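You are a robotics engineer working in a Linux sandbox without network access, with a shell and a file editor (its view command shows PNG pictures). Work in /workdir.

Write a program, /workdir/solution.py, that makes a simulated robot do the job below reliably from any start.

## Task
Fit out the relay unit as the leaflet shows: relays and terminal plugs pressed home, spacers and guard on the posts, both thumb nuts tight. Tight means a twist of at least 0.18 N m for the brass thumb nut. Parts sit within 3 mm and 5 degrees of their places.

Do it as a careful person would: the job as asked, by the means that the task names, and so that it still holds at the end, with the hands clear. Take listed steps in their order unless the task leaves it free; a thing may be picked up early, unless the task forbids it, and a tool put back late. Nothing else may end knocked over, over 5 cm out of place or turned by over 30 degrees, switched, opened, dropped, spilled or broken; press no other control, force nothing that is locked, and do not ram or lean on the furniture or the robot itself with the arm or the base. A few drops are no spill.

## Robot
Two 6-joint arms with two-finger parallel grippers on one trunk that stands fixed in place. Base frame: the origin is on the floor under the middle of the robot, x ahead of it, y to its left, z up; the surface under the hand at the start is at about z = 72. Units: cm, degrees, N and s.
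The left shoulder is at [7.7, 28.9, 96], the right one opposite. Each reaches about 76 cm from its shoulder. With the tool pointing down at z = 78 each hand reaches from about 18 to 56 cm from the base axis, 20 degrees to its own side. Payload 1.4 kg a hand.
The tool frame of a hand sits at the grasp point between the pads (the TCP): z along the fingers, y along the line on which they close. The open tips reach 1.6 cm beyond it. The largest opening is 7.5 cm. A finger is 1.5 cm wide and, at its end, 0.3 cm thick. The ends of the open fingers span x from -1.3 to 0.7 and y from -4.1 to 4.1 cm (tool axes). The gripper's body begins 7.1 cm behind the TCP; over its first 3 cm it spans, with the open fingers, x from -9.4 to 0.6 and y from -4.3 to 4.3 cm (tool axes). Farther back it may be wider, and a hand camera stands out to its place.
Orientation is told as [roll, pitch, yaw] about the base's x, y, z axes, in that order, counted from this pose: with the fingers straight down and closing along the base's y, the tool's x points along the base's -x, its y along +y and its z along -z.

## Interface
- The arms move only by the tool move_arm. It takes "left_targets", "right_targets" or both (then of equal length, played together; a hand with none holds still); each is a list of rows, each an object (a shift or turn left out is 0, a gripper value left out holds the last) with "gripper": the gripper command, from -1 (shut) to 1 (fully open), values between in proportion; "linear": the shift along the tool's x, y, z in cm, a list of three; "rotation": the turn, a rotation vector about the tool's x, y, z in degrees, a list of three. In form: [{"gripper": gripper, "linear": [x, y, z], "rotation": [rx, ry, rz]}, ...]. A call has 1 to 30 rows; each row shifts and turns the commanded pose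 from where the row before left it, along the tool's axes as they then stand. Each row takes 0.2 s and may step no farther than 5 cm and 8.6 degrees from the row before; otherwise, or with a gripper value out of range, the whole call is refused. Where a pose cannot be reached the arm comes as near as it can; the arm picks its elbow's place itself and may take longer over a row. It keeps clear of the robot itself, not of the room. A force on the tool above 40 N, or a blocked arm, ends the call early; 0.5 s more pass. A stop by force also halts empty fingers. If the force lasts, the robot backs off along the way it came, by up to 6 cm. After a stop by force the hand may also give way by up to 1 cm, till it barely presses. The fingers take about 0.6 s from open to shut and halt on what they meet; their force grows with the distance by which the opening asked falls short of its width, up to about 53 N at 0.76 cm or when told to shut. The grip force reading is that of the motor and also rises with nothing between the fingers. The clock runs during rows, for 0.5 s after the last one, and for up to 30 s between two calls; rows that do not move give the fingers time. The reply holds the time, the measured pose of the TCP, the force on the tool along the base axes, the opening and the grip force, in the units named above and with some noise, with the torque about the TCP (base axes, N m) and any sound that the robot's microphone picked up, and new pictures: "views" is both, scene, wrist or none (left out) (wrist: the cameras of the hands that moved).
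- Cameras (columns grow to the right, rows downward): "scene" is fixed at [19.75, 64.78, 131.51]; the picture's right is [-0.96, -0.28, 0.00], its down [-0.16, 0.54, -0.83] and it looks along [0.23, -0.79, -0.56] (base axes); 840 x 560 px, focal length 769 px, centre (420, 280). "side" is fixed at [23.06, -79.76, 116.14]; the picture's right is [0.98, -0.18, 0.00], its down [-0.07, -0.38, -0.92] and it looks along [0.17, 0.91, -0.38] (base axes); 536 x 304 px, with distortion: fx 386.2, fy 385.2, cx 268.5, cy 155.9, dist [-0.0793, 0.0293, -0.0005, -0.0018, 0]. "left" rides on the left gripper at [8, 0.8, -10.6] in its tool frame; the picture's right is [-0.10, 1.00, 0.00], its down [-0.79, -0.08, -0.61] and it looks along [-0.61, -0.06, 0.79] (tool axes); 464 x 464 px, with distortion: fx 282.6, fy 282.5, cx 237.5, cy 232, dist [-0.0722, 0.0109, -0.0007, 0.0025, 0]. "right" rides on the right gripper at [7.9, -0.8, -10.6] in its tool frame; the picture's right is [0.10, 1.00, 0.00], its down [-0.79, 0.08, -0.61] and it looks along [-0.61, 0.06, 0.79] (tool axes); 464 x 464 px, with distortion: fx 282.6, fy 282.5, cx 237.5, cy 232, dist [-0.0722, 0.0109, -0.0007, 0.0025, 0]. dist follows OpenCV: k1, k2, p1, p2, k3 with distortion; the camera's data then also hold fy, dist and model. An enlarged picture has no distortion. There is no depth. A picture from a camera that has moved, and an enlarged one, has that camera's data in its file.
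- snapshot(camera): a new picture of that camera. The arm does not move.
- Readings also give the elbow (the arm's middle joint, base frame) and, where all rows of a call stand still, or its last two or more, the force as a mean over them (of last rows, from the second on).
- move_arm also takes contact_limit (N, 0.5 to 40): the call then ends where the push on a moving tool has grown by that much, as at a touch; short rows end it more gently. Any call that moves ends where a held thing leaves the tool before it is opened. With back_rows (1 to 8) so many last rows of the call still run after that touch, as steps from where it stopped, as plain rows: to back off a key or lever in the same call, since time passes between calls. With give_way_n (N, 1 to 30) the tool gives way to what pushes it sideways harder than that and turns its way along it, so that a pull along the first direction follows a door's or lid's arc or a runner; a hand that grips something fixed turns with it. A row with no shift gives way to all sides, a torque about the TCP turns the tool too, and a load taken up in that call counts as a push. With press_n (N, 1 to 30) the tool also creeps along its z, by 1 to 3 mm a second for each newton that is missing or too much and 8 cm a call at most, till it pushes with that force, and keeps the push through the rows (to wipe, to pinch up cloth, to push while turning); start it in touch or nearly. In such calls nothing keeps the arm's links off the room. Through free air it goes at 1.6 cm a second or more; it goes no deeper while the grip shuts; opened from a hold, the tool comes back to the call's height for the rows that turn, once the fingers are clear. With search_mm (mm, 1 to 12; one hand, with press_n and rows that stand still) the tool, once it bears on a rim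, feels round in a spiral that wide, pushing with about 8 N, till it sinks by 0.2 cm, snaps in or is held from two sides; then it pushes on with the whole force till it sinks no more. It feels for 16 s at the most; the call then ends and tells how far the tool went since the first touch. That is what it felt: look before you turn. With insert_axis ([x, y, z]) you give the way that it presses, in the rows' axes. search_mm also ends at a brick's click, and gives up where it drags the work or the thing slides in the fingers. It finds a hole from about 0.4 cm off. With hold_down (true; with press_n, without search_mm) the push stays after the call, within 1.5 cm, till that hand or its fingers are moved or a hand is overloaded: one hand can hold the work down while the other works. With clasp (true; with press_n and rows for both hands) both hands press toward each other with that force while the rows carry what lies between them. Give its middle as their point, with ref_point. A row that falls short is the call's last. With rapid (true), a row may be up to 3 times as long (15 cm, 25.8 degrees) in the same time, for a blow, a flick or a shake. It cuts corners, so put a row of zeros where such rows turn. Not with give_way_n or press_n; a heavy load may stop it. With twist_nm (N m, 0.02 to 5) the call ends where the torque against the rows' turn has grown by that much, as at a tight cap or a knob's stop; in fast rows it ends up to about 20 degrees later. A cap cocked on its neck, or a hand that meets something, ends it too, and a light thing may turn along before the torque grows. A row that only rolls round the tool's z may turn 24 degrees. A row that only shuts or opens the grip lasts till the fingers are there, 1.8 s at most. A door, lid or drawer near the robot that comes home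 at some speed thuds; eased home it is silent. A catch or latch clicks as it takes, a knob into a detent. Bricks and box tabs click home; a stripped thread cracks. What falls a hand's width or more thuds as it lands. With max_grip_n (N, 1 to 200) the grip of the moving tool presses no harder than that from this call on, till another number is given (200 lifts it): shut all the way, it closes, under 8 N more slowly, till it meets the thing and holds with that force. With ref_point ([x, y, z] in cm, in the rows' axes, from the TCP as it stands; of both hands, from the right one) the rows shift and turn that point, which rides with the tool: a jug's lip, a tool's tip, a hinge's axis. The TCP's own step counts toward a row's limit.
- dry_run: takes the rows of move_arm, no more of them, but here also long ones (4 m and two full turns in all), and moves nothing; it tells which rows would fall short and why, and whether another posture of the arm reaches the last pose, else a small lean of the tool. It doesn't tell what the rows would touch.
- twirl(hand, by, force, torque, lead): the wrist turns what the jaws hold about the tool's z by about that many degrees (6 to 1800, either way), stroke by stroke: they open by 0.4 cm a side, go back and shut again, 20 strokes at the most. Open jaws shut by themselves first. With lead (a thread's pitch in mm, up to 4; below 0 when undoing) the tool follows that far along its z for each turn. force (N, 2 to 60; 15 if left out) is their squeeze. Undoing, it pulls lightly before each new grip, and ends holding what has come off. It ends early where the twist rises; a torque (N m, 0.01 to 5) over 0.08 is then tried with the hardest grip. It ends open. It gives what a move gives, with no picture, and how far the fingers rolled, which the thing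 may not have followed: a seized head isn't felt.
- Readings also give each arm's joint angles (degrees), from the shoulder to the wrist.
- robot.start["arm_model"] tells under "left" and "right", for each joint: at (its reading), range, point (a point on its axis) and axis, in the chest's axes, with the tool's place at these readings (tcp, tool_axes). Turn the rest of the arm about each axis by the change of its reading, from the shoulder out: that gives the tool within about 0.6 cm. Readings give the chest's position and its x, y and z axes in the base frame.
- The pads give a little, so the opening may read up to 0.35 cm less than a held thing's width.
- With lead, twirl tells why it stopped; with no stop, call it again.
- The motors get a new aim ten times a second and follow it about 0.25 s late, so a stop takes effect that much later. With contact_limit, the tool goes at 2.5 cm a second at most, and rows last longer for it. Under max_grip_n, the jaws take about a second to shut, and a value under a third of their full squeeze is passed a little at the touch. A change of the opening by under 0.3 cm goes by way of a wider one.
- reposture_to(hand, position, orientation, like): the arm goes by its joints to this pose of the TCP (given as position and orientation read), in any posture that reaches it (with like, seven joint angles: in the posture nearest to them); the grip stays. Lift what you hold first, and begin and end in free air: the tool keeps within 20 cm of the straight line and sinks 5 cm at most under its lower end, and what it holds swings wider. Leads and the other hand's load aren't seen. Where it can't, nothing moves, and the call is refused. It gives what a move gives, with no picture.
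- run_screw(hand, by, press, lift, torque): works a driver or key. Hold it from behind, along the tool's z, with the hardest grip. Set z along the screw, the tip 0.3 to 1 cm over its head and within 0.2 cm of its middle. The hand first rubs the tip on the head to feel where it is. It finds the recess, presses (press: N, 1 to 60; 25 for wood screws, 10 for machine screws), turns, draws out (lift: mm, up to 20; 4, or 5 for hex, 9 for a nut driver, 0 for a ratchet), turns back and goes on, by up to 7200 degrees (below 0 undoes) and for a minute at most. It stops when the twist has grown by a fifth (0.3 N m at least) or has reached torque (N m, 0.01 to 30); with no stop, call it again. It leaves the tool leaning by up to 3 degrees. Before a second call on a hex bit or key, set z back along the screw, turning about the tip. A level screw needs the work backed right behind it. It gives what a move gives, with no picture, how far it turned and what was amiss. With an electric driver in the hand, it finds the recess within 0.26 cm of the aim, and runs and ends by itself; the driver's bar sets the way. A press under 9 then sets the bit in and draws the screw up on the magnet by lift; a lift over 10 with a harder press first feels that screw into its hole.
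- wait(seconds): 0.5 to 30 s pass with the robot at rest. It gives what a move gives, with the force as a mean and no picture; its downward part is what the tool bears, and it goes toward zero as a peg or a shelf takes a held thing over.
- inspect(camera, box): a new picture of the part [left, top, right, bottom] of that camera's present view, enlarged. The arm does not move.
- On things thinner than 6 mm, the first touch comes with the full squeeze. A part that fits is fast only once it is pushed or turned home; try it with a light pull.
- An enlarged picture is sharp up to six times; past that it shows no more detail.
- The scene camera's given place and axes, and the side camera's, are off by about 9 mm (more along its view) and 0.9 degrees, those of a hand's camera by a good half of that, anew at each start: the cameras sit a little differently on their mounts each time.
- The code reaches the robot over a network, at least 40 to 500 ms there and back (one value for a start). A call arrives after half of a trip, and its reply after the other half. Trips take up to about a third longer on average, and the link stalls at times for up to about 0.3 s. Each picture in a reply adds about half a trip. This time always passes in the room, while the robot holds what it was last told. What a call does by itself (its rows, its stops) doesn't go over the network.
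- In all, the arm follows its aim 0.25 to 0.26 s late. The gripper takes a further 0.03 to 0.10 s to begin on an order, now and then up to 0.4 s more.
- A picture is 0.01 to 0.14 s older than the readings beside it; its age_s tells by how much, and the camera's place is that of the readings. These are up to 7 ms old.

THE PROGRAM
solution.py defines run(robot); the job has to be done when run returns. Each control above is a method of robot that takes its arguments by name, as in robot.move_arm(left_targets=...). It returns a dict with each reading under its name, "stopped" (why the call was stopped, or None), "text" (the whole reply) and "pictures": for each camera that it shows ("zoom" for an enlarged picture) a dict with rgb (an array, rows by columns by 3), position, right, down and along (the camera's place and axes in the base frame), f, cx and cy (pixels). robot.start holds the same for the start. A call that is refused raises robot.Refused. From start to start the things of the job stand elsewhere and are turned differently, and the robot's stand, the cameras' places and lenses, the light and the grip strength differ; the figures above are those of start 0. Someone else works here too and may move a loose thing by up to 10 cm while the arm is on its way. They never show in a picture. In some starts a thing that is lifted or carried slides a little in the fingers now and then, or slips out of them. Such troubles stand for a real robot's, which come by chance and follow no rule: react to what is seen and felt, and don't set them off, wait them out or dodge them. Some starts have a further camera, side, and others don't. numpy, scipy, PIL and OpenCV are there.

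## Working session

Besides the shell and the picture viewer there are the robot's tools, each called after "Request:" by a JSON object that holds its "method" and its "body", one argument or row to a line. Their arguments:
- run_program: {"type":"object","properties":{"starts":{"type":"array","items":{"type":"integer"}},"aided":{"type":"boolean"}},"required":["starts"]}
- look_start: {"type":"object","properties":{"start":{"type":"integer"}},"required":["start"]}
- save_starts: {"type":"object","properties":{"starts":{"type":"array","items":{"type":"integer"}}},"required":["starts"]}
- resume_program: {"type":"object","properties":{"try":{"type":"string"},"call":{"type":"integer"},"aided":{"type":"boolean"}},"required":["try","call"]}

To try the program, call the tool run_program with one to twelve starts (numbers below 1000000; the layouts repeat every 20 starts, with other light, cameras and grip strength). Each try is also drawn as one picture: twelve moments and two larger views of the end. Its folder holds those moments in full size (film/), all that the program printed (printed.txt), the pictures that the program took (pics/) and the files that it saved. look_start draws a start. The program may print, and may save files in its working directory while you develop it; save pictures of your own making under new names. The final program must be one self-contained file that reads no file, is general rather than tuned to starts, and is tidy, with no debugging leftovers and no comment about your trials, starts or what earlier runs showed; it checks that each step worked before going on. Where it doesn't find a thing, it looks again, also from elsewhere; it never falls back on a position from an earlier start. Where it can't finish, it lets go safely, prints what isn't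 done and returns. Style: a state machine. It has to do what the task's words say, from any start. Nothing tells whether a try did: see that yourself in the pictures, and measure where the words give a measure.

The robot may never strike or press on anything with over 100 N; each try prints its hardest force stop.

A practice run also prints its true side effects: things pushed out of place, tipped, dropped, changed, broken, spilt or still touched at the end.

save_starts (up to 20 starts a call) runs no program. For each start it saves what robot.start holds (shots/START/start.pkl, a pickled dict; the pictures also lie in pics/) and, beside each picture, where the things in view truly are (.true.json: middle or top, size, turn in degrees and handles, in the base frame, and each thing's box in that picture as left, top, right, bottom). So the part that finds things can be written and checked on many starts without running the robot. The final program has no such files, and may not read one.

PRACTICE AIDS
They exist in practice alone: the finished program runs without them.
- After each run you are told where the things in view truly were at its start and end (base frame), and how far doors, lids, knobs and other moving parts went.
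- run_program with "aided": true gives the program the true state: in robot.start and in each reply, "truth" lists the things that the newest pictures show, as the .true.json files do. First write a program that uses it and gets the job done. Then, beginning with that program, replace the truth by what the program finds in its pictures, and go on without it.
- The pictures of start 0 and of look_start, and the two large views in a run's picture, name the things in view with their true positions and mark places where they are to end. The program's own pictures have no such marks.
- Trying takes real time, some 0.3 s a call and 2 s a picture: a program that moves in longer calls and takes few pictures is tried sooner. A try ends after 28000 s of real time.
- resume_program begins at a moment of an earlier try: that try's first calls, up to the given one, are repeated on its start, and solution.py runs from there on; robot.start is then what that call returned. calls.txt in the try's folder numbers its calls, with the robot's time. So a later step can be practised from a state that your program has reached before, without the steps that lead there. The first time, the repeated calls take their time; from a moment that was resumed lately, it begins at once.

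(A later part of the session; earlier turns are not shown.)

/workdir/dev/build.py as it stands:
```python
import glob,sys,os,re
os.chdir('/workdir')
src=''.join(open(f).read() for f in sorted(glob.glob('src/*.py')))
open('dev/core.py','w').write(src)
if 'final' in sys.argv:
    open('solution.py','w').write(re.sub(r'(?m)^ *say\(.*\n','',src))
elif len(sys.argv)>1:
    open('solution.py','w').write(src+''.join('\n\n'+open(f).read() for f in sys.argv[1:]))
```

```bash
cd /workdir; grep -B14 -A22 SETBACK runs/026_start208/out.txt | grep -v "^checkpoint" | cut -c1-190; echo ------; grep -B7 -A12 "## SURVEY" runs/026_start209/out.txt runs/026_start214/out.txt -h | grep -v "^checkpoint" | cut -c1-170
```

```text
  in hand [0.01 0.01 -0.13 -0.21 0.06 -0.19] sup 0.89 match 0.94 kept 0.82 | wide [0.02 0.01 -0.15 -0.21 0.09 -0.19] sup 0.88 match 0.92 pic 165
  route True [1.80 0.00 4.90 0.00 0.00 0.00] tool [31.35 -31.56 85.70]
## INSERT guard clock 710
  unit [-0.25 -0.18 0.04] [0.05 0.34 0.26] sup 0.72 match 0.23 seen 950 pic 166
  in hand [-0.02 -0.01 -0.03 -0.06 -0.21 -0.04] sup 0.83 match 0.92 kept 0.85 | wide [-0.02 -0.01 -0.03 -0.06 -0.21 -0.04] sup 0.83 match 0.92 pic 167
  measured [-0.41 -0.34 3.39 -0.26 0.30 -0.25]
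  unit [-0.39 -0.21 0.02] [-0.01 0.35 0.31] sup 0.76 match 0.25 seen 998 pic 168
  in hand [-0.01 -0.01 0.01 -0.05 -0.02 -0.05] sup 0.85 match 0.94 kept 0.84 | wide [-0.01 -0.01 0.02 -0.06 -0.03 -0.03] sup 0.84 match 0.94 pic 169
  measured [0.02 0.03 3.08 0.13 -0.35 -0.37]
 peck [0.00 0.00]
  unit [-0.44 -0.18 0.05] [-0.03 0.46 0.21] sup 0.77 match 0.25 seen 862 pic 170
  in hand [0.01 -0.01 -0.01 -0.01 0.00 -0.15] sup 0.83 match 0.93 kept 0.84 | wide [0.01 -0.01 -0.01 -0.02 0.01 -0.15] sup 0.83 match 0.93 pic 171
  measured [-0.03 0.03 2.29 0.13 -0.37 -0.01]
SETBACK Setback('the guard has slid too far in the fingers')
## RECOVER guard clock 722
## CHOOSE guard clock 740
## EXAMINE guard clock 740
examine guard [172, 173] [-13.94 4.29 -0.51 -0.02 -0.25 -0.46] sup 0.82 match 0.93 lead 0.31
## PICK guard clock 746
  total 10.3
  plan right width 3.8 tool [31.14 -31.39 85.55] at [-13.94 4.29 -0.51]
  pick fit [0.16 -0.03 -0.28 0.22 1.72 0.20] sup 0.91 match 0.94 pic 174
  at grasp [-0.17 -0.00 -0.19 -0.06 -0.08 -0.08]
  closed 3.74 3.76
## ROUTE guard clock 760
  in hand [-0.09 0.01 -0.02 0.55 -0.07 -0.12] sup 0.91 match 0.94 kept 0.74 | wide [-0.10 0.01 -0.01 0.54 -0.09 -0.10] sup 0.91 match 0.94 pic 175
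  route False [-14.17 4.14 -0.32 -0.00 -0.00 -120.00] tool [-9.89 -39.13 -28.69]
## PUT_DOWN guard clock 763
## EXAMINE guard clock 780
examine guard [176, 177] [-14.12 4.06 -0.51 -0.62 0.37 -120.00] sup 0.84 match 0.94 lead 0.37
## PICK guard clock 789
  total 9.1
  plan right width 3.8 tool [-39.00 10.45 145.55] at [-14.12 4.06 -0.51]
  pick fit [-0.25 0.11 -0.01 -0.83 -0.11 -0.10] sup 0.96 match 0.84 pic 178
------
## CHECK relay clock 240
  unit [0.01 0.02 0.10] [-0.01 0.00 -0.08] sup 0.89 match 0.74 seen 1013 pic 51
  seated [-0.05 -0.01 0.07 0.87 -0.22 0.11] sup 0.91 match 0.83 pic 52
## CHOOSE relay clock 247
## EXAMINE relay clock 247
examine relay [53, 54] [-9.01 4.38 1.16 57.81 16.51 37.08] sup 0.04 match 0.11 lead 0.52
## SURVEY relay clock 255
  find unit (array([0.05, -0.09, 0.01, -0.12, 0.02, -0.02]), np.float64(0.8888750268811606))
leads relay 0.24 [0.80 3.20 3.00]
spots guard 0.67 [18.60 18.40 0.70] 0.93 [-11.90 -16.80 0.50] 0.69 [18.70 18.30 -0.50]
spots guard 0.67 [18.60 18.40 0.70] 0.69 [18.70 18.30 -0.50]
spots guard 0.24 [18.60 18.40 0.70]
spots relay 0.67 [-9.10 13.60 0.30] -0.15 [1.00 -27.00 -1.50] -0.24 [-20.00 0.30 -0.70]
spots relay -0.15 [1.00 -27.00 -1.50] -0.24 [-20.00 0.30 -0.70]
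spots orange plug 0.60 [-4.10 -13.20 -0.10]
spots green plug 0.34 [3.70 21.70 -1.30]
spots blue plug 0.23 [-4.70 15.60 -0.00] 0.24 [-5.10 15.60 -0.30]
spots blue plug 0.00 [-4.70 15.60 -0.00]
--
  unit [-0.16 -0.02 0.03] [-0.11 0.02 0.03] sup 0.86 match 0.72 seen 1141 pic 159
  seated [0.00 -0.11 -0.09 -0.71 0.03 0.06] sup 0.96 match 0.92 pic 160
## CHOOSE spacer clock 770
## EXAMINE spacer clock 770
examine spacer [161, 162] [12.58 13.88 0.81 -24.22 -125.02 -125.58] sup 0.36 match 0.95 lead 0.15
examine spacer [161, 162, 163] [13.06 18.31 1.31 93.81 59.68 -39.90] sup 0.35 match 0.95 lead 0.18
## SURVEY spacer clock 781
  find unit (array([0.09, -0.02, 0.01, -0.14, 0.02, 0.14]), np.float64(0.8421202349914324))
leads spacer 0.28 [1.90 5.20 4.70] 0.21 [1.70 5.30 5.50] 0.19 [-4.60 5.70 -1.00] 0.19 [2.20 -2.00 4.50] 0.17 [2.10 -1.80 4.90] 0.14 [-3.10 -6.00 -0.90] 0.13 [-3.00 -4.40 
spots guard 0.69 [17.90 18.40 0.80] 0.93 [-11.90 -16.70 0.50]
spots guard 0.69 [17.90 18.40 0.80]
spots nut 0.55 [0.90 -27.80 -1.20] 0.35 [-20.00 -0.40 -0.80]
spots nut 0.35 [-20.00 -0.40 -0.80]
spots spacer 0.32 [14.70 14.40 -1.20] 0.65 [-18.50 -9.20 0.70] 0.31 [13.80 18.60 0.40] 0.46 [20.00 16.00 1.00] 0.05 [-8.20 24.80 0.40]
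spots spacer 0.32 [14.70 14.40 -1.20] 0.31 [13.80 18.60 0.40] 0.46 [20.00 16.00 1.00] 0.05 [-8.20 24.80 0.40]
spots spacer 0.32 [14.70 14.40 -1.20] 0.31 [13.80 18.60 0.40] 0.05 [-8.20 24.80 0.40]
## CHOOSE spacer clock 820
--
## CHECK guard clock 730
  unit [-0.21 0.19 0.04] [-0.09 -0.01 -0.14] sup 0.83 match 0.32 seen 1238 pic 176
  seated [0.10 0.05 0.01 0.04 0.18 -0.03] sup 0.87 match 0.94 pic 177
## CHOOSE guard clock 738
## EXAMINE nut clock 738
examine nut [178, 179] [3.33 -19.64 -0.10 -5.19 58.09 -3.03] sup 0.07 match -0.41 lead 0.05
## SURVEY nut clock 747
  find unit (array([-0.03, 0.11, -0.00, -0.03, -0.03, 0.07]), np.float64(0.6159855334913936))
leads nut 
spots nut 0.63 [3.60 -11.10 -0.40] 0.29 [-18.20 -10.10 -0.70]
spots nut 0.29 [-18.20 -10.10 -0.70]
## CHOOSE nut clock 787
## EXAMINE nut clock 787
examine nut [190, 191] [3.61 -11.08 -1.21 0.01 -0.27 -168.97] sup 0.92 match 0.90 lead 0.31
## PICK nut clock 809
  total 2.2
  plan right width 2.6 tool [15.69 -15.69 89.00] at [3.61 -11.08 -0.41]
```

```bash
cd /workdir; grep -B22 -A12 "## PRESS" runs/025_start191/out.txt | grep -v "^checkpoint\|in hand" | cut -c1-170; echo -----; grep -B22 -A12 "## PRESS" runs/025_start185/out.txt | grep -v "^checkpoint\|in hand" | cut -c1-170
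```

```text
  measured [-0.04 -0.02 0.50 0.03 0.04 0.01]
  push 0.30 [0.09 -0.00 0.81 -0.16 0.06 0.42] F [-3.50 3.30 2.70] M [-0.07 -0.01 -0.07] w 3.76 
  unit [-0.13 0.02 0.12] [-0.09 0.14 -0.06] sup 0.84 match 0.81 seen 925 pic 185
  measured [0.09 -0.02 0.50 0.02 0.09 0.27]
  push 0.30 [0.04 -0.08 0.84 -0.00 -0.08 -0.06] F [-2.80 2.50 3.10] M [-0.10 -0.01 -0.06] w 3.76 
  unit [-0.08 0.08 0.13] [-0.10 0.22 -0.17] sup 0.85 match 0.80 seen 938 pic 187
  measured [0.09 -0.02 0.50 0.05 -0.20 0.04]
  push 0.30 [0.08 -0.08 0.87 0.06 -0.10 -0.10] F [-1.00 2.30 3.80] M [0.09 -0.03 0.00] w 3.76 
## CHECK guard clock 766
  unit [-0.05 0.10 0.01] [-0.12 0.05 -0.16] sup 0.84 match 0.68 seen 1268 pic 189
  seated [0.11 0.01 0.56 0.42 0.43 -0.04] sup 0.88 match 0.94 pic 190
## EXAMINE guard clock 771
examine guard [191, 192] [2.00 -0.01 5.25 -0.30 1.44 -0.07] sup 0.94 match 0.94 lead 0.44
  unit [-0.07 0.05 0.05] [-0.03 -0.10 -0.07] sup 0.79 match 0.67 seen 1511 pic 193
  seated [0.06 -0.05 0.43 -0.27 1.12 -0.15] sup 0.95 match 0.94 pic 194
## PICK guard clock 778
  plan left width 3.8 total 0.7 tool [-17.05 -14.79 -88.79] at [1.99 -0.01 5.06]
  pick fit [-0.05 -0.07 0.10 0.56 0.77 -0.18] sup 0.91 match 0.94 pic 195
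  at grasp [0.05 -0.08 -0.00 0.30 0.19 -0.12]
  closed 3.76 3.76
## PRESS guard clock 794
  unit [-0.09 0.15 0.06] [-0.14 0.19 -0.24] sup 0.86 match 0.81 seen 836 pic 196
  measured [0.07 -0.00 0.52 0.10 2.29 -0.00]
  push -0.35 [0.08 -0.02 0.49 0.03 0.14 -0.04] F [1.70 -1.70 3.80] M [0.03 0.04 -0.05] w 3.76 
  unit [-0.10 0.15 0.08] [-0.10 0.13 -0.22] sup 0.83 match 0.81 seen 924 pic 198
  measured [0.08 -0.02 0.51 0.08 0.21 -0.04]
  push 0.30 [0.05 -0.01 0.83 -0.06 -0.16 0.00] F [-2.50 3.00 2.70] M [-0.20 0.03 0.04] w 3.76 
  unit [-0.05 0.14 0.11] [-0.11 0.20 -0.28] sup 0.83 match 0.81 seen 971 pic 200
  measured [0.10 -0.02 0.50 0.10 -0.22 0.06]
  push 0.30 [0.15 0.11 0.88 -0.11 -0.19 0.17] F [4.50 -2.90 4.80] M [0.12 0.08 0.00] w 3.76 
-----
  measured [0.00 -0.01 0.50 -0.05 -0.42 0.08]
  push 0.30 [0.14 0.22 0.77 -0.18 -0.25 0.32] F [-4.20 1.80 2.90] M [0.17 -0.08 0.01] w 3.75 
  unit [-0.38 -0.15 0.10] [0.03 0.09 0.01] sup 0.91 match 0.82 seen 1010 pic 239
  measured [0.08 0.02 0.50 -0.06 -0.15 0.10]
  push 0.30 [0.15 0.05 0.82 -0.44 -0.38 0.05] F [-11.80 5.40 3.60] M [-0.03 -0.08 0.06] w 3.75 
  unit [-0.39 -0.18 0.13] [-0.01 0.07 0.01] sup 0.92 match 0.80 seen 1048 pic 241
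  measured [0.14 0.02 0.50 -0.09 -0.36 0.06]
  push 0.30 [0.07 -0.13 0.89 -0.41 -0.10 -0.05] F [-3.10 1.90 3.30] M [-0.19 -0.02 -0.04] w 3.75 
## CHECK guard clock 1003
  unit [-0.27 0.03 0.04] [-0.05 0.11 -0.05] sup 0.91 match 0.64 seen 1103 pic 243
  seated [0.10 0.01 0.52 0.22 0.25 -0.06] sup 0.97 match 0.93 pic 244
## EXAMINE guard clock 1009
examine guard [245, 246] [2.02 0.06 5.29 -0.03 -0.53 0.13] sup 0.97 match 0.94 lead 0.33
  unit [-0.19 -0.19 0.04] [0.15 -0.11 -0.04] sup 0.89 match 0.66 seen 1351 pic 247
  seated [0.05 -0.07 0.43 -0.30 -0.25 -0.22] sup 0.98 match 0.94 pic 248
## PICK guard clock 1016
  plan left width 3.8 total 1.3 tool [-15.28 -16.15 -88.96] at [2.02 0.06 5.10]
  pick fit [0.12 0.04 0.06 0.22 0.78 -0.09] sup 0.94 match 0.94 pic 249
  at grasp [-0.07 0.02 -0.07 0.13 -0.09 0.00]
  closed 3.78 3.76
## PRESS guard clock 1033
  unit [-0.41 -0.07 0.05] [-0.03 0.02 0.04] sup 0.90 match 0.80 seen 899 pic 250
  measured [-0.03 0.03 0.54 -0.04 0.96 -0.10]
  push -0.35 [0.09 0.05 0.43 0.08 -0.26 -0.11] F [7.40 -3.20 2.30] M [0.19 0.09 0.04] w 3.78 
  unit [-0.39 -0.08 0.04] [-0.03 0.08 -0.02] sup 0.93 match 0.80 seen 942 pic 252
  measured [0.10 0.04 0.43 0.49 -0.25 -0.03]
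  push 0.30 [-0.03 -0.09 0.39 -0.32 -0.14 -0.22] F [-2.10 2.30 2.60] M [0.18 -0.01 0.06] w 3.78 
  unit [-0.30 0.08 0.07] [-0.09 0.16 -0.23] sup 0.91 match 0.81 seen 836 pic 254
  measured [0.07 0.06 0.07 -0.06 -0.29 0.07]
  push -0.30 [0.07 0.06 0.07 -0.06 -0.29 0.07] F [-0.90 0.70 1.20] M [0.02 0.03 0.00] w 3.78 
```

```bash
cd /workdir && python3 dev/build.py final && python3 dev/lint.py && bash dev/smoke.sh && wc solution.py && ls runs | tail -15
```

```text
unused defs ['prepare', 'choose', 'pick', 'make_room', 'route', 'recover']
unused attrs set()
unused globals {'_'}
lines 2304 long []
words []
colours []
undefined set()
unknown attrs set()
reached first move
  2304  13914 114881 solution.py
025_start192
025_start195
025_start198
026_start201
026_start202
026_start205
026_start207
026_start208
026_start209
026_start211
026_start213
026_start214
026_start216
026_start217
026_start219
```

```bash
cd /workdir && sed -n 1,620p solution.py
```

```text
import enum

import cv2
import numpy as np
from scipy.spatial import ConvexHull
from scipy.spatial.transform import Rotation

cv2.setNumThreads(1)

# ------------------------------------------------------------------ geometry
# Lengths are in cm and angles in degrees. A pose is a 4 x 4 matrix; most helpers take stacks of them.

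EX, EY, EZ = np.eye(3)
RAD = np.pi / 180
POINTING_DOWN = np.diag([-1.0, 1.0, -1.0])


def norm(v):
    return np.linalg.norm(v, axis=-1)


def unit(v):
    v = np.asarray(v, float)
    return v / np.maximum(norm(v), 1e-12)[..., None]


def rotation(vector):
    vector = np.asarray(vector, float)
    return Rotation.from_rotvec(vector.reshape(-1, 3) * RAD).as_matrix().reshape(vector.shape[:-1] + (3, 3))


def rotation_vector(T):
    R = T[..., :3, :3]
    return Rotation.from_matrix(R.reshape(-1, 3, 3)).as_rotvec().reshape(R.shape[:-1]) / RAD


def pose(R=np.eye(3), p=(0.0, 0.0, 0.0)):
    R, p = np.asarray(R, float), np.asarray(p, float)
    T = np.zeros(np.broadcast_shapes(R.shape[:-2], p.shape[:-1]) + (4, 4))
    T[..., :3, :3], T[..., :3, 3], T[..., 3, 3] = R, p, 1
    return T


def shift(x=0.0, y=0.0, z=0.0):
    return pose(p=(x, y, z))


def turn(axis, angle):
    return pose(rotation(np.multiply.outer(angle, axis)))


def inverse(T):
    R = np.swapaxes(T[..., :3, :3], -1, -2)
    return pose(R, -(R @ T[..., :3, 3:])[..., 0])


def apply(T, points):
    moved = np.asarray(points) @ np.swapaxes(T[..., :3, :3], -1, -2)
    return moved + (T[..., None, :3, 3] if T.ndim > 2 else T[:3, 3])


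def twist(x):
    x = np.asarray(x, float)
    return pose(rotation(x[..., 3:]), x[..., :3])


def untwist(T):
    return np.concatenate([T[..., :3, 3], rotation_vector(T)], -1)


def inverse_twists(T):
    """The matrix that turns small twists in the outer frame into twists in the frame of T."""
    R = T[:3, :3].T
    return np.block([[R, R @ np.cross(T[:3, 3], np.eye(3)) * RAD], [np.zeros((3, 3)), R]])


def gap(A, B):
    """Distance and angle between two poses."""
    x = untwist(inverse(A) @ B)
    return norm(x[..., :3]), norm(x[..., 3:])


def angle_between(a, b):
    return np.arccos(np.clip((unit(a) * unit(b)).sum(-1), -1, 1)) / RAD


def swing(a, b):
    """The smallest rotation that takes direction a to direction b."""
    return rotation(unit(np.cross(a, b)) * angle_between(a, b)[..., None])


def tool_pose(position, yaw=0.0, lean=0.0):
    """A tool that points down, leans toward its camera and is turned about the vertical."""
    return pose(rotation(EZ * yaw) @ rotation(-EY * lean) @ POINTING_DOWN, position)


# -------------------------------------------------------------------- shapes

def rectangle(x0, x1, y0, y1, z):
    return np.array([(x0, y0, z), (x1, y0, z), (x1, y1, z), (x0, y1, z)], float)


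def circle(x, y, z, radius, corners=16):
    a = np.arange(corners) * 2 * np.pi / corners
    return np.c_[x + radius * np.cos(a), y + radius * np.sin(a), np.full(corners, z)]


def rounded(half_x, half_y, radius, z):
    a = (np.arange(4)[:, None] * 90 + np.linspace(0, 90, 4)).ravel() * RAD
    corners = np.repeat([(1, 1), (-1, 1), (-1, -1), (1, -1)], 4, axis=0) * (half_x - radius, half_y - radius)
    return np.c_[corners + radius * np.c_[np.cos(a), np.sin(a)], np.full(16, z)]


def face_planes(points):
    planes = ConvexHull(points).equations
    return planes[np.unique(planes.round(4), axis=0, return_index=True)[1]]


def scatter(polygon, count):
    """Evenly spread points on a convex polygon."""
    a, b = polygon[1:-1] - polygon[0], polygon[2:] - polygon[0]
    share = np.r_[0, np.cumsum(norm(np.cross(a, b)) + 1e-12)]
    place = np.interp((np.arange(count) + 0.5) / max(count, 1) * share[-1], share, np.arange(len(share)))
    k, far, side = place.astype(int), np.sqrt(place % 1)[:, None], (np.arange(count)[:, None] * 0.618034 + 0.5) % 1
    return polygon[0] + far * (a[k] * side + b[k] * (1 - side))


def area_vector(polygon):
    return np.cross(polygon, np.roll(polygon, -1, 0)).sum(0) / 2


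class Shape:
    """A rigid thing as a camera sees it: edges, coloured spots on its surface, and convex solids."""

    def __init__(self, grain=0.2):
        self.grain = grain
        self.solids, self.lines, self.spots, self.variants = [], [], [], [self]

    def include(self, other, T, density=1.0):
        """Adds another shape at the pose T, with its points that much thinned out."""
        R = T[:3, :3]
        self.lines += [(apply(T, a), apply(T, b), R @ left, R @ right, blended, length * density)
                       for a, b, left, right, blended, length in other.lines]
        self.spots += [(apply(T, p), R @ normal, colour, area / density ** 2)
                       for p, normal, colour, area in other.spots[::round(density ** -2)]]
        self.solids += [(apply(T, corners), planes @ inverse(T)) for corners, planes in other.solids]
        return self

    def line(self, a, b, left, right, blended=False):
        self.lines.append((a, b, left, right, blended, norm(b - a) / (0.6 * self.grain)))

    def face(self, polygon, normal, colour, weight=1.0, fineness=1.0):
        area = norm(area_vector(polygon))
        if colour and area > 0.01:
            count = max(1, round(area * fineness / self.grain ** 2))
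            self.spots += [(p, normal, colour, weight * area / count) for p in scatter(polygon, count)]

    def loft(self, rings, colour, top=None, smooth=False, blended=(), unseen=()):
        """A convex solid through rings of corners. Smooth sides and blended rings show only as an outline."""
        rings = np.array(rings, float)
        count, centre = rings.shape[1], rings.mean((0, 1))

        def outward(polygon, tint):
            normal = unit(area_vector(polygon))
            normal *= np.sign(normal @ (polygon.mean(0) - centre))
            self.face(polygon, normal, tint)
            return normal

        sides = [[outward(np.array([a[i - 1], a[i], b[i], b[i - 1]]), colour) for i in range(count)]
                 for a, b in zip(rings, rings[1:])]
        normals = [[outward(rings[0], top or colour)] * count] + sides + [[outward(rings[-1], top or colour)] * count]
        for k, ring in enumerate(rings):
            for i in range(count):
                if k not in unseen:
                    self.line(ring[i - 1], ring[i], normals[k][i], normals[k + 1][i], k in blended)
                if k < len(sides):
                    self.line(ring[i], rings[k + 1][i], sides[k][i], sides[k][(i + 1) % count], smooth)
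        self.solids.append((rings.reshape(-1, 3), face_planes(rings.reshape(-1, 3))))

    def block(self, x0, x1, y0, y1, z0, z1, colour, **options):
        self.loft([rectangle(x0, x1, y0, y1, z) for z in (z0, z1)], colour, **options)

    def rod(self, x, y, z0, z1, radius, colour, corners=24, **options):
        self.loft([circle(x, y, z, radius, corners) for z in (z0, z1)], colour, smooth=True, **options)

    def mark(self, polygon, normal, colour, weight=2.0):
        """A flat patch of another colour."""
        polygon = np.array(polygon, float)
        inward = np.cross(area_vector(polygon), np.roll(polygon, -1, 0) - polygon)
        if self.spots:
            offsets = np.array([spot[0] for spot in self.spots])[:, None] - polygon
            covered = ((offsets * inward).sum(-1) > 0).all(1) & (abs(offsets[:, 0] @ normal) < 0.1)
            self.spots = [spot for spot, gone in zip(self.spots, covered) if not gone]
        self.face(polygon, normal, colour, weight, 2)
        for i in range(len(polygon)):
            self.line(polygon[i - 1], polygon[i], normal, normal)

    def finish(self):
        a, b, left, right, blended, length = map(np.array, zip(*self.lines))
        counts = np.maximum(1, np.round(length)).astype(int)
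        k = np.repeat(np.arange(len(a)), counts)
        along = np.concatenate([(np.arange(c) + 0.5) / c for c in counts])[:, None]
        self.edge, self.tangent = a[k] + (b - a)[k] * along, unit(b - a)[k]
        self.edge_normals, self.blended = np.stack([left[k], right[k]]), blended[k]
        self.edge_weight = np.minimum(1, length / counts)[k]
        self.corners = np.concatenate([corners for corners, _ in self.solids] or [self.edge])
        self.bounds = np.array([self.corners.min(0), self.corners.max(0)])
        self.centre, self.radius = self.bounds.mean(0), norm(np.ptp(self.bounds, axis=0)) / 2
        if self.spots:
            spot, normal, colour, area = map(np.array, zip(*self.spots))
            bare = np.flatnonzero(~self.hides(spot + 0.03 * normal, spot + 0.04 * normal))
            bare = np.random.default_rng(0).permutation(bare)
            self.spot, self.spot_normal, self.spot_area = spot[bare], normal[bare], area[bare]
            self.colours, self.spot_colour = np.unique(colour[bare], return_inverse=True)
        return self

    def hides(self, points, eye):
        """Which points have a solid between them and the eye."""
        hidden = np.zeros(len(points), bool)
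        for _, planes in self.solids:
            a = points @ planes[:, :3].T + planes[:, 3] + 0.012
            b = eye @ planes[:, :3].T + planes[:, 3] + 0.012
            t = a / np.where(a == b, 1e-12, a - b)
            enter = np.where(a > 0, np.where(b <= 0, t, 2), 0).max(1)
            hidden |= enter < np.where((a <= 0) & (b > 0), t, 1).min(1)
        return hidden


# ----------------------------------------------------------- the job's things
# The work frame has its origin in the middle of the circuit board's top, x away from the robot and z up.
# A part's frame has its origin in the middle of the face it is seated on, and the work frame's axes once fitted.

TABLE_Z, BOARD_Z = -1.96, -1.06
TABLE = (-21.2, 27.5, -31.7, 24.2)
BOARD = (-17.17, 6.63, -24.86, 19.86)
SOCKET_X, SOCKET_YS, SOCKET_Z = 1.8, (-3.7, 0.0, 3.7), 1.0
RELAY_PINS = ((-0.8, 0.65), (-0.8, -0.65), (0.8, 0.35), (0.8, -0.35))
HEADER_X, HEADER_PITCH, HEADER_Z = -2.89, 0.875, 0.77
HEADERS = {'orange': (5.0, 2), 'green': (0.5, 3), 'blue': (-4.6, 4)}
POST_X, POST_YS, POST_Z, SHOULDER_Z = 1.8, (-6.8, 6.8), 6.6, 5.35
SPACER_HEIGHT, GUARD_THICKNESS, NUT_HEIGHT, THREAD = 4.9, 0.35, 1.3, 0.62
LEAFLET_WIDTH, LEAFLET_TOP = 42.0, np.array([13.6, 0.0, 29.0])


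def header_offsets(ways):
    return (np.arange(ways) - (ways - 1) / 2) * HEADER_PITCH


def unit_shape(board=False):
    """The bare relay unit, alone or where it first stands on its wooden board."""
    s = Shape(1.2)
    if board:
        s.block(*BOARD, TABLE_Z, BOARD_Z, None, unseen=(0,))
        s.face(rectangle(*BOARD, BOARD_Z), EZ, 'wood', 0.15, 0.25)
    s.grain = 0.45
    s.block(-5.28, 5.28, -8.48, 8.48, BOARD_Z, -0.58, None)
    s.block(-4.8, 4.8, -8.0, 8.0, -0.16, 0.0, None, unseen=(0,))
    s.face(rectangle(-4.8, 4.8, -8.0, 8.0, 0.0), EZ, 'circuit', 1.0, 0.5)
    for y in SOCKET_YS:
        s.block(SOCKET_X - 1.4, SOCKET_X + 1.4, y - 1.1, y + 1.1, 0.0, SOCKET_Z, 'dark')
    for colour, (y, ways) in HEADERS.items():
        half = ways * HEADER_PITCH / 2 + 0.38
        s.mark(rectangle(HEADER_X - 0.97, HEADER_X + 0.97, y - half, y + half, 0.0), EZ, colour)
        for offset in header_offsets(ways):
            s.rod(HEADER_X, y + offset, 0.1, HEADER_Z, 0.13, None, 12, unseen=(0, 1))
    for y in POST_YS:
        s.rod(POST_X, y, 0.0, POST_Z - 0.25, 0.3, None, unseen=(0, 1))
        for x in (-4.09, 4.09):
            s.mark(circle(x, 7.29 * np.sign(y), 0.06, 0.355), EZ, None)
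    return s.finish()


def relay_shape():
    s, height, radius = Shape(), 3.375, 0.14
    s.block(-1.33, 1.33, -1.03, 1.03, 0.0, 0.417, 'dark')
    rings = [rounded(1.35 - radius * (1 - c), 1.05 - radius * (1 - c), radius * max(c, 0.05), height - radius * (1 - up))
             for c, up in ((1, 0), (0.866, 0.5), (0.5, 0.866), (0, 1))]
    s.loft([rounded(1.35, 1.05, radius, 0.417)] + rings, 'yellow', smooth=True, blended=(1, 2, 3, 4), unseen=(0,))
    s.spots = [spot for spot in s.spots if spot[0][2] < height - radius]
    s.mark(rectangle(-0.5, 1.27, -0.852, 0.852, height), EZ, 'pale', 1.3)
    s.block(-1.137, -0.697, -0.394, 0.394, height, height + 0.085, None)
    s.face(rectangle(-1.137, -0.697, -0.394, 0.394, height + 0.085), EZ, 'red', 4.0, 2)
    for x, y in RELAY_PINS:
        s.loft([circle(x, y, z, r, 12) for z, r in ((0, 0.14), (-0.6, 0.14), (-0.72, 0.04))], None,
               smooth=True, blended=(1, 2), unseen=(0,))
    return s.finish()


def plug_shape(colour):
    s, ways = Shape(0.17), HEADERS[colour][1]
    half = ways * HEADER_PITCH / 2 + 0.15
    s.block(-0.75, 0.75, -half, half, 0.0, 2.0, colour)
    for y in header_offsets(ways):
        s.mark(circle(0, y, 2.035, 0.266), EZ, 'grey', 3.0)
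        s.mark([(-0.75, y + side, z) for side, z in ((-0.25, 1.08), (0.25, 1.08), (0.25, 1.65), (-0.25, 1.65))],
               -EX, 'black', 3.0)
    return s.finish()


def spacer_shape():
    s = Shape(0.17)
    s.rod(0, 0, 0, SPACER_HEIGHT, 0.712, 'pale')
    for z, normal in ((0, -EZ), (SPACER_HEIGHT, EZ)):
        s.mark(circle(0, 0, z, 0.347), normal, None)
    return s.finish()


def nut_shape():
    """The nut counts as round; its variants have the corners of its rim turned every way."""
    s = Shape(0.17)
    s.rod(0, 0, 0, 0.4, 0.7, 'tarnish', unseen=(1,))
    s.rod(0, 0, 0.4, NUT_HEIGHT, 1.3, 'tarnish', 12, top='brass')
    for z, normal in ((0, -EZ), (NUT_HEIGHT, EZ)):
        s.mark(circle(0, 0, z, 0.335), normal, None)
    s.variants += [Shape().include(s, turn(EZ, yaw)).finish() for yaw in range(5, 30, 5)]
    return s.finish()


def guard_shape():
    s = Shape(0.4)
    s.block(-1.88, 1.88, -7.985, 7.985, 0.0, GUARD_THICKNESS, None, top='metal')
    for x in (-1.88, 1.73):
        s.block(x, x + 0.15, -5.8, 5.8, -0.74, 0.0, None, unseen=(1,))
    for y in POST_YS:
        s.mark(circle(0, y, GUARD_THICKNESS, 0.375, 24), EZ, None)
    return s.finish()


def leaflet_shape():
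    """The leaflet's panel and the table round its foot, from the middle of its lower edge."""
    s, half = Shape(0.7), LEAFLET_WIDTH / 2
    up = unit(LEAFLET_TOP)
    normal = np.cross(up, EY)
    s.face(np.array([-half * EY, half * EY, half * EY + up, up - half * EY]), normal, 'pale', 0.5)
    s.face(rectangle(-1, 0, -half, half, 0), EZ, 'table', 0.5)
    s.line(-half * EY, half * EY, normal, normal)
    for side in (-1, 1):
        end, inside = side * half * EY, side * (half - 1.5) * EY
        s.face(np.array([end, inside, inside + 4 * up, end + 4 * up]), normal, 'pale', 3.0, 4)
        s.face(rectangle(0, 4, side * half, side * (half + 1.5), 0), EZ, 'table', 3.0, 4)
        s.line(end, end + 20 * up, normal, normal)
    corners = np.array([edge + side * half * EY for edge in (0 * up, LEAFLET_TOP, 15 * EX) for side in (-1, 1)])
    s.solids.append((corners, face_planes(corners)))
    return s.finish()


def finger_shape(opening):
    """Both fingers in the tool frame, with the edges that the hand's camera sees against the background."""
    outline = np.array([(0.58, 2.154, -4.5), (0.561, 0.762, -1.1), (0.58, 0.274, 1.6), (0.58, 0, 1.6),
                        (-0.555, 0.009, 1.6), (-2.0, 0.022, 0), (-3.87, 0.153, -2)])
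    tip = np.r_[outline[1:6], [(0.58, 0, -1.1), (-0.555, 0.274, 1.6), (-2.0, 0.5, 0), (-3.0, 0, -1.1), (-3.0, 0.76, -1.1)]]
    root = np.r_[tip[tip[:, 2] == -1.1], rectangle(-6.5, 0.58, 0, 2.154, -4.5), rectangle(-9.4, 0.58, 0, 2.4, -5.8)]
    s = Shape(0.25)
    for side in (-1, 1):
        line, *solids = ((points + EY * opening / 2) * (1, side, 1) for points in (outline, tip, root))
        for a, b in zip(line, line[1:]):
            s.line(a, b, EX, EX)
        s.solids += [(corners, face_planes(corners)) for corners in solids]
    body = np.r_[rectangle(-9.4, 0.7, -6.2, 6.2, -5.8), rectangle(-9.4, 0.7, -6.2, 6.2, -10)]
    s.solids.append((body, face_planes(body)))
    return s.finish()


# -------------------------------------------------------------------- vision

def above(x, level, width):
    return np.clip((x - level) / width, -1, 1)


def below(x, level, width):
    return np.clip((level - x) / width, -1, 1)


def all_of(*tests):
    return np.minimum.reduce(tests)


# Each colour is a test, from -1 to 1, on log(red / green), log(blue / green) and the log brightness,
# all relative to the gripper's grey.
COLOURS = {
    'yellow': lambda r, b, v: all_of(below(b, -0.55, 0.12), below(r + 0.1 * b, 0.22, 0.06), above(r, -0.15, 0.1)),
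    'brass': lambda r, b, v: all_of(below(b, -0.48, 0.08), below(r + 0.3 * b, 0.14, 0.06), above(r, -0.1, 0.1)),
    'tarnish': lambda r, b, v: np.maximum(COLOURS['brass'](r, b, v), np.minimum(below(v, 0.3, 0.3), below(b, 0, 0.1)) * 0.5),
    'orange': lambda r, b, v: all_of(above(r + 0.2 * b, 0.25, 0.07), below(b, -0.1, 0.1)),
    'red': lambda r, b, v: all_of(above(r, 0.28, 0.12), above(b + 0.5 * r, -0.35, 0.1)),
    'green': lambda r, b, v: all_of(below(r, -0.3, 0.12), below(b - 0.36 * r, -0.04, 0.06)),
    'circuit': lambda r, b, v: all_of(below(r, -0.14, 0.08), below(b, 0.0, 0.06)),
    'blue': lambda r, b, v: all_of(above(b + 0.2 * r, 0.215, 0.035), below(r, -0.1, 0.1)),
    'wood': lambda r, b, v: all_of(below(b, -0.14, 0.08), above(b, -0.55, 0.1), above(r, -0.03, 0.06), below(r, 0.3, 0.06)),
    'table': lambda r, b, v: all_of(above(b, 0.1, 0.05), below(r, -0.14, 0.06), below(b + 0.2 * r, 0.215, 0.035)),
    'pale': lambda r, b, v: all_of(below(np.hypot(r, b), 0.2, 0.06), above(v, 0.22, 0.2)),
    'metal': lambda r, b, v: all_of(below(np.hypot(r + 0.03, b - 0.04), 0.19, 0.06), above(v, 0.1, 0.2)),
    'grey': lambda r, b, v: below(np.hypot(r, b), 0.27, 0.1),
    'dark': lambda r, b, v: all_of(below(v, 0.3, 0.25), below(np.hypot(r, b), 0.35, 0.15)),
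    'black': lambda r, b, v: all_of(below(v, 0.0, 0.3), below(np.hypot(r, b), 0.35, 0.12)),
}
COLOURLESS = ('pale', 'metal')


def log_colour(rgb):
    return np.log(rgb.astype(np.float32) + 12)


class View:
    """An undistorted picture with its camera's pose and a depth map of what is known to be in the way."""

    COARSE = 4

    def __init__(self, picture, T, grey):
        self.rgb, self.T, self.grey = picture['rgb'], T, grey
        self.f, self.c = picture['f'], np.array([picture['cx'], picture['cy']]) - 0.5
        self.size = np.array(self.rgb.shape[1::-1])
        self.cover = np.zeros(self.size[::-1] // self.COARSE + 1, np.float32)
        self.masks, self.tone = {}, None

    def project(self, points):
        """Pixels for points in the camera's frame."""
        return points[..., :2] * (self.f / np.maximum(points[..., 2:], 0.1)) + self.c

    def pixels(self, points):
        return self.project(apply(inverse(self.T), points))

    def rays(self, pixels):
        flat = (np.asarray(pixels, float) - self.c) / self.f
        return np.concatenate([flat, np.ones(flat.shape[:-1] + (1,))], -1)

    def at_height(self, pixels, z):
        rays = self.rays(pixels) @ self.T[:3, :3].T
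        return self.T[:3, 3] + rays * ((z - self.T[2, 3]) / np.minimum(rays[..., 2], -1e-3))[..., None]

    def obstruct(self, shape, T):
        """Notes that a shape hides what lies behind it."""
        M = inverse(self.T) @ T
        for corners, planes in shape.solids:
            X = apply(M, corners)
            if X[:, 2].max() < 1:
                continue
            cells = self.project(X) / self.COARSE
            (u0, v0), (u1, v1) = np.clip([cells.min(0) - 2, cells.max(0) + 2], 0, self.cover.shape[::-1]).astype(int)
            if u1 > u0 and v1 > v0:
                rays = self.rays((np.stack(np.meshgrid(np.arange(u0, u1), np.arange(v0, v1)), -1) + 0.5) * self.COARSE)
                normals = planes[:, :3] @ M[:3, :3].T
                slope = rays @ normals.T
                depth = (normals @ M[:3, 3] - planes[:, 3] + 0.06) / np.where(slope == 0, 1e-9, slope)
                enter, leave = np.where(slope < 0, depth, 0.1).max(-1), np.where(slope >= 0, depth, 1e3).min(-1)
                patch = self.cover[v0:v1, u0:u1]
                patch[:] = np.maximum(patch, np.where(enter < leave, 1 / enter, 0))

    def blank(self, corners):
        """Takes the outline of these points out of the picture."""
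        X = apply(inverse(self.T), corners)
        if X[:, 2].min() > 1:
            outline = cv2.convexHull(np.round((self.project(X) / self.COARSE - 0.5) * 16).astype(np.int32))
            cv2.fillConvexPoly(self.cover, outline, 1, shift=4)

    def discount_background(self, leaflet):
        """Takes no grey or white that is seen against the floor or the leaflet for a part."""
        rows, columns = self.mask('pale').shape
        pixels = np.stack(np.meshgrid(np.arange(columns), np.arange(rows)), -1) * 2
        x, y, _ = np.moveaxis(self.at_height(pixels, TABLE_Z), -1, 0)
        pale = (x < TABLE[0]) | (x > TABLE[1]) | (y < TABLE[2]) | (y > TABLE[3])
        M, normal = inverse(leaflet) @ self.T, np.cross(LEAFLET_TOP, EY)
        rays = self.rays(pixels) @ M[:3, :3].T
        _, y, z = np.moveaxis(M[:3, 3] - rays * (M[:3, 3] @ normal / np.minimum(rays @ normal, -1e-3))[..., None], -1, 0)
        pale |= (abs(y) < LEAFLET_WIDTH / 2 + 0.9) & (z > -0.3) & (z < LEAFLET_TOP[2])
        for colour in COLOURLESS:
            self.mask(colour)[pale] = np.minimum(self.mask(colour)[pale], 0)

    def keep_to_table(self):
        """Leaves out what is seen against known things."""
        self.cover[cv2.dilate((self.cover > 0).astype(np.uint8), np.ones((3, 3))) > 0] = 1

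    def shows(self, points, border=4):
        """Pixels of points in the camera's frame, and which of them are in the picture and not covered."""
        u = self.project(points)
        inside = np.clip(u, border, self.size - 1 - border)
        cell = (inside * (1 / self.COARSE)).astype(int)
        free = self.cover[cell[..., 1], cell[..., 0]] * (points[..., 2] - 0.25) < 1
        return inside, free & (inside[..., 0] == u[..., 0]) & (inside[..., 1] == u[..., 1]) & (points[..., 2] > 1)

    def mask(self, colour):
        """A colour's test for every other pixel."""
        if colour not in self.masks:
            small = cv2.resize(self.rgb, None, fx=0.5, fy=0.5, interpolation=cv2.INTER_AREA)
            red, green, blue = np.moveaxis(log_colour(small) - self.grey, -1, 0)
            test = COLOURS[colour](red - green, blue - green, np.maximum(np.maximum(red, green), blue))
            self.masks[colour] = cv2.GaussianBlur(test.astype(np.float32), (0, 0), 0.6).astype(np.float16)
        return self.masks[colour]

    def edges(self, u, across, reach):
        """Edges along short lines through the pixels u: at each half pixel, the contrast of an edge there and its offset."""
        steps = np.arange(-reach - 1.5, reach + 1.51, 0.5)
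        grid = u[:, None] + steps[:, None] * across[:, None]
        along = (across[:, ::-1] * (-1.2, 1.2))[:, None]
        if self.tone is None:
            self.tone = np.sqrt(self.rgb.astype(np.float32) + 8) * 16
        profile = sum(cv2.remap(self.tone, (grid + k * along).astype(np.float32), None, cv2.INTER_LINEAR,
                                borderMode=cv2.BORDER_REPLICATE) for k in (-1, 0, 1))
        slope = norm(profile[:, 4:] + profile[:, 3:-1] - profile[:, 1:-3] - profile[:, :-4]) / 9
        before, here, after = slope[:, :-2], slope[:, 1:-1], slope[:, 2:]
        offsets = steps[3:-3] + 0.5 * np.clip(0.5 * (before - after) / np.minimum(before - 2 * here + after, -1e-6), -1, 1)
        return here * ((here >= before) & (here > after)), offsets


def spread(T, pivot, axes, shifts, turns):
    """Own-frame twists of a pose: one for each shift along and turn about the given axes through the pivot."""
    axes = T[:3, :3].T @ axes
    lever = np.cross(apply(inverse(T), pivot), axes.T).T * RAD
    return np.block([[axes, lever], [np.zeros((3, 3)), axes]]) * np.r_[shifts, turns]


def colour_match(shape, views, poses, count=None):
    """For each pose, how much of the pictures its colours explain, how much it covers, and how much of that tells."""
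    spots, normals = shape.spot[:count], shape.spot_normal[:count]
    area = shape.spot_area[:count] * len(shape.spot) / len(spots)
    explained = covered = telling = 0
    for view in views:
        M = inverse(view.T) @ poses
        X, eye = apply(M, spots), inverse(M)[..., :3, 3]
        u, seen = view.shows(X, 1)
        facing = np.maximum(eye @ normals.T - (spots * normals).sum(1), 0)
        size = area * facing * seen / np.maximum(X[..., 2], 1) ** 3
        u = (u * 0.5).astype(int)
        tests = np.stack([view.mask(colour) for colour in shape.colours])[shape.spot_colour[:count], u[..., 1], u[..., 0]]
        explained, covered = explained + (size * tests).sum(-1), covered + size.sum(-1)
        telling = telling + (size * (tests != 0)).sum(-1)
    return explained, covered, telling


def anneal(shape, views, starts, twists, rounds, tries, count):
    """Moves each start by random mixes of its twists to where the colours match best."""
    random = np.random.default_rng(1)
    starts, twists = np.asarray(starts), np.asarray(twists)
    mean = np.zeros((len(starts), 1, 6))
    scale = np.tile(np.eye(6), (len(starts), 1, 1))
    worth = 0.004 * colour_match(shape, views, starts, count)[1].mean()
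    for _ in range(rounds):
        z = mean + random.normal(size=(len(starts), tries, 6)) @ scale
        z[:, :1] = mean
        poses = starts[:, None] @ twist(z @ np.swapaxes(twists, 1, 2))
        merit = np.array([colour_match(shape, views, row, count)[0] for row in poses]) - worth * (z * z).sum(-1)
        order = np.argsort(-merit, axis=1)
        elite = np.take_along_axis(z, order[:, :max(6, tries // 7), None], 1) - mean
        variance = np.swapaxes(elite, 1, 2) @ elite / elite.shape[1]
        mean = mean + elite.mean(1, keepdims=True)
        scale = np.swapaxes(np.linalg.cholesky(0.6 * variance + 0.25 * np.swapaxes(scale, 1, 2) @ scale), 1, 2)
    best = np.arange(len(starts)), order[:, 0]
    return poses[best], merit[best]


class Outline:
    """The points on the edges of a shape at T that the pictures show."""

    def __init__(self, shape, views, T):
        self.views, rows = [], []
        for view in views:
            M = inverse(view.T) @ T
            eye = inverse(M)[:3, 3]
            a, b = (shape.edge_normals * unit(eye - shape.edge)).sum(-1)
            sharp = (np.maximum(a, b) > 0.12) & ((np.minimum(a, b) > 0.06) | (np.minimum(a, b) < 0))
            X = apply(M, shape.edge)
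            u, seen = view.shows(X)
            k = np.flatnonzero(seen & np.where(shape.blended, a * b < 0, sharp))
            k = k[~shape.hides(shape.edge[k], eye)]
            if len(k) > 5:
                across = unit(view.project(X[k] + 0.01 * shape.tangent[k] @ M[:3, :3].T) - u[k])[:, ::-1] * (-1, 1)
                normals = np.c_[across * view.f, -((u[k] - view.c) * across).sum(1)] / X[k, 2:] @ view.T[:3, :3].T
                self.views.append((view, u[k], across))
                rows.append((shape.edge[k], shape.edge_weight[k], normals, view.T[:3, 2] / X[k, 2:], view.T[:3, 3] + 0 * X[k]))
        if rows:
            self.points, self.share, self.normals, self.depths, self.eyes = map(np.concatenate, zip(*rows))
            self.weight = self.share * 4 / max(1, self.share.sum() / 40)

    def edges(self, reach):
        return map(np.concatenate, zip(*(view.edges(u, across, reach) for view, u, across in self.views)))

    def misses(self, T, offsets=0.0):
        """By how many pixels each point, with the shape at T, misses an edge at that offset, and the slopes of that."""
        normals = self.normals - self.depths * np.reshape(offsets, (-1, 1))
        own = normals @ T[:3, :3]
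        return ((apply(T, self.points) - self.eyes) * normals).sum(1), np.c_[own, np.cross(self.points, own) * RAD]


def edge_strength(contrast):
    return np.clip((contrast - 2.5) / 10, 0, 1)


class Fit:
    """A pose that lays a shape's edges on those in the pictures, near a prior pose with the given twists."""

    def __init__(self, shape, views, start, prior, twists, reaches=(7, 4, 3, 2.5)):
        self.T, self.support, self.seen, self.information = start, 0.0, 0, np.zeros((6, 6))
        whiten = np.linalg.inv(twists)
        for reach in reaches:
            outline = Outline(shape, views, self.T)
            if not outline.views:
                break
            contrast, offsets = outline.edges(reach)
            merit = np.minimum(contrast, 14 + 0.15 * contrast) * np.exp(-(offsets / reach) ** 2)
            best = np.arange(len(merit)), merit.argmax(1)
            strength = edge_strength(contrast[best])
            for k in range(4):
                miss, J = outline.misses(self.T, offsets[best])
                weight = outline.weight * strength / (1 + (miss * (3 + k) / reach) ** 2) ** 2
                self.information = J.T @ (J * weight[:, None])
                pull = J.T @ (weight * miss) + whiten.T @ whiten @ untwist(inverse(prior) @ self.T)
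                self.T = self.T @ twist(-np.linalg.solve(self.information + whiten.T @ whiten, pull))
            self.seen = outline.share.sum()
            self.support = (outline.share * strength * (abs(miss) < 1.2)).sum() / self.seen
        self.surprise = norm(whiten @ untwist(inverse(prior) @ self.T))
        self.explained, self.covered, telling = colour_match(shape, views, self.T) if shape.spots else (0.0, 0.0, 0.0)
        self.match = (self.explained + 0.05 * self.covered) / (telling + 0.1 * self.covered + 1e-9)

    def plausible(self, support, match):
        """Edges that fit very well count even where the colours tell little, as in glare."""
        return self.support > support + 0.3 * (self.match < match)


def edge_search(shape, views, prior, twists):
    """Lets many poses round a prior slide onto the nearest edges. Returns the best two, with their merits."""
```

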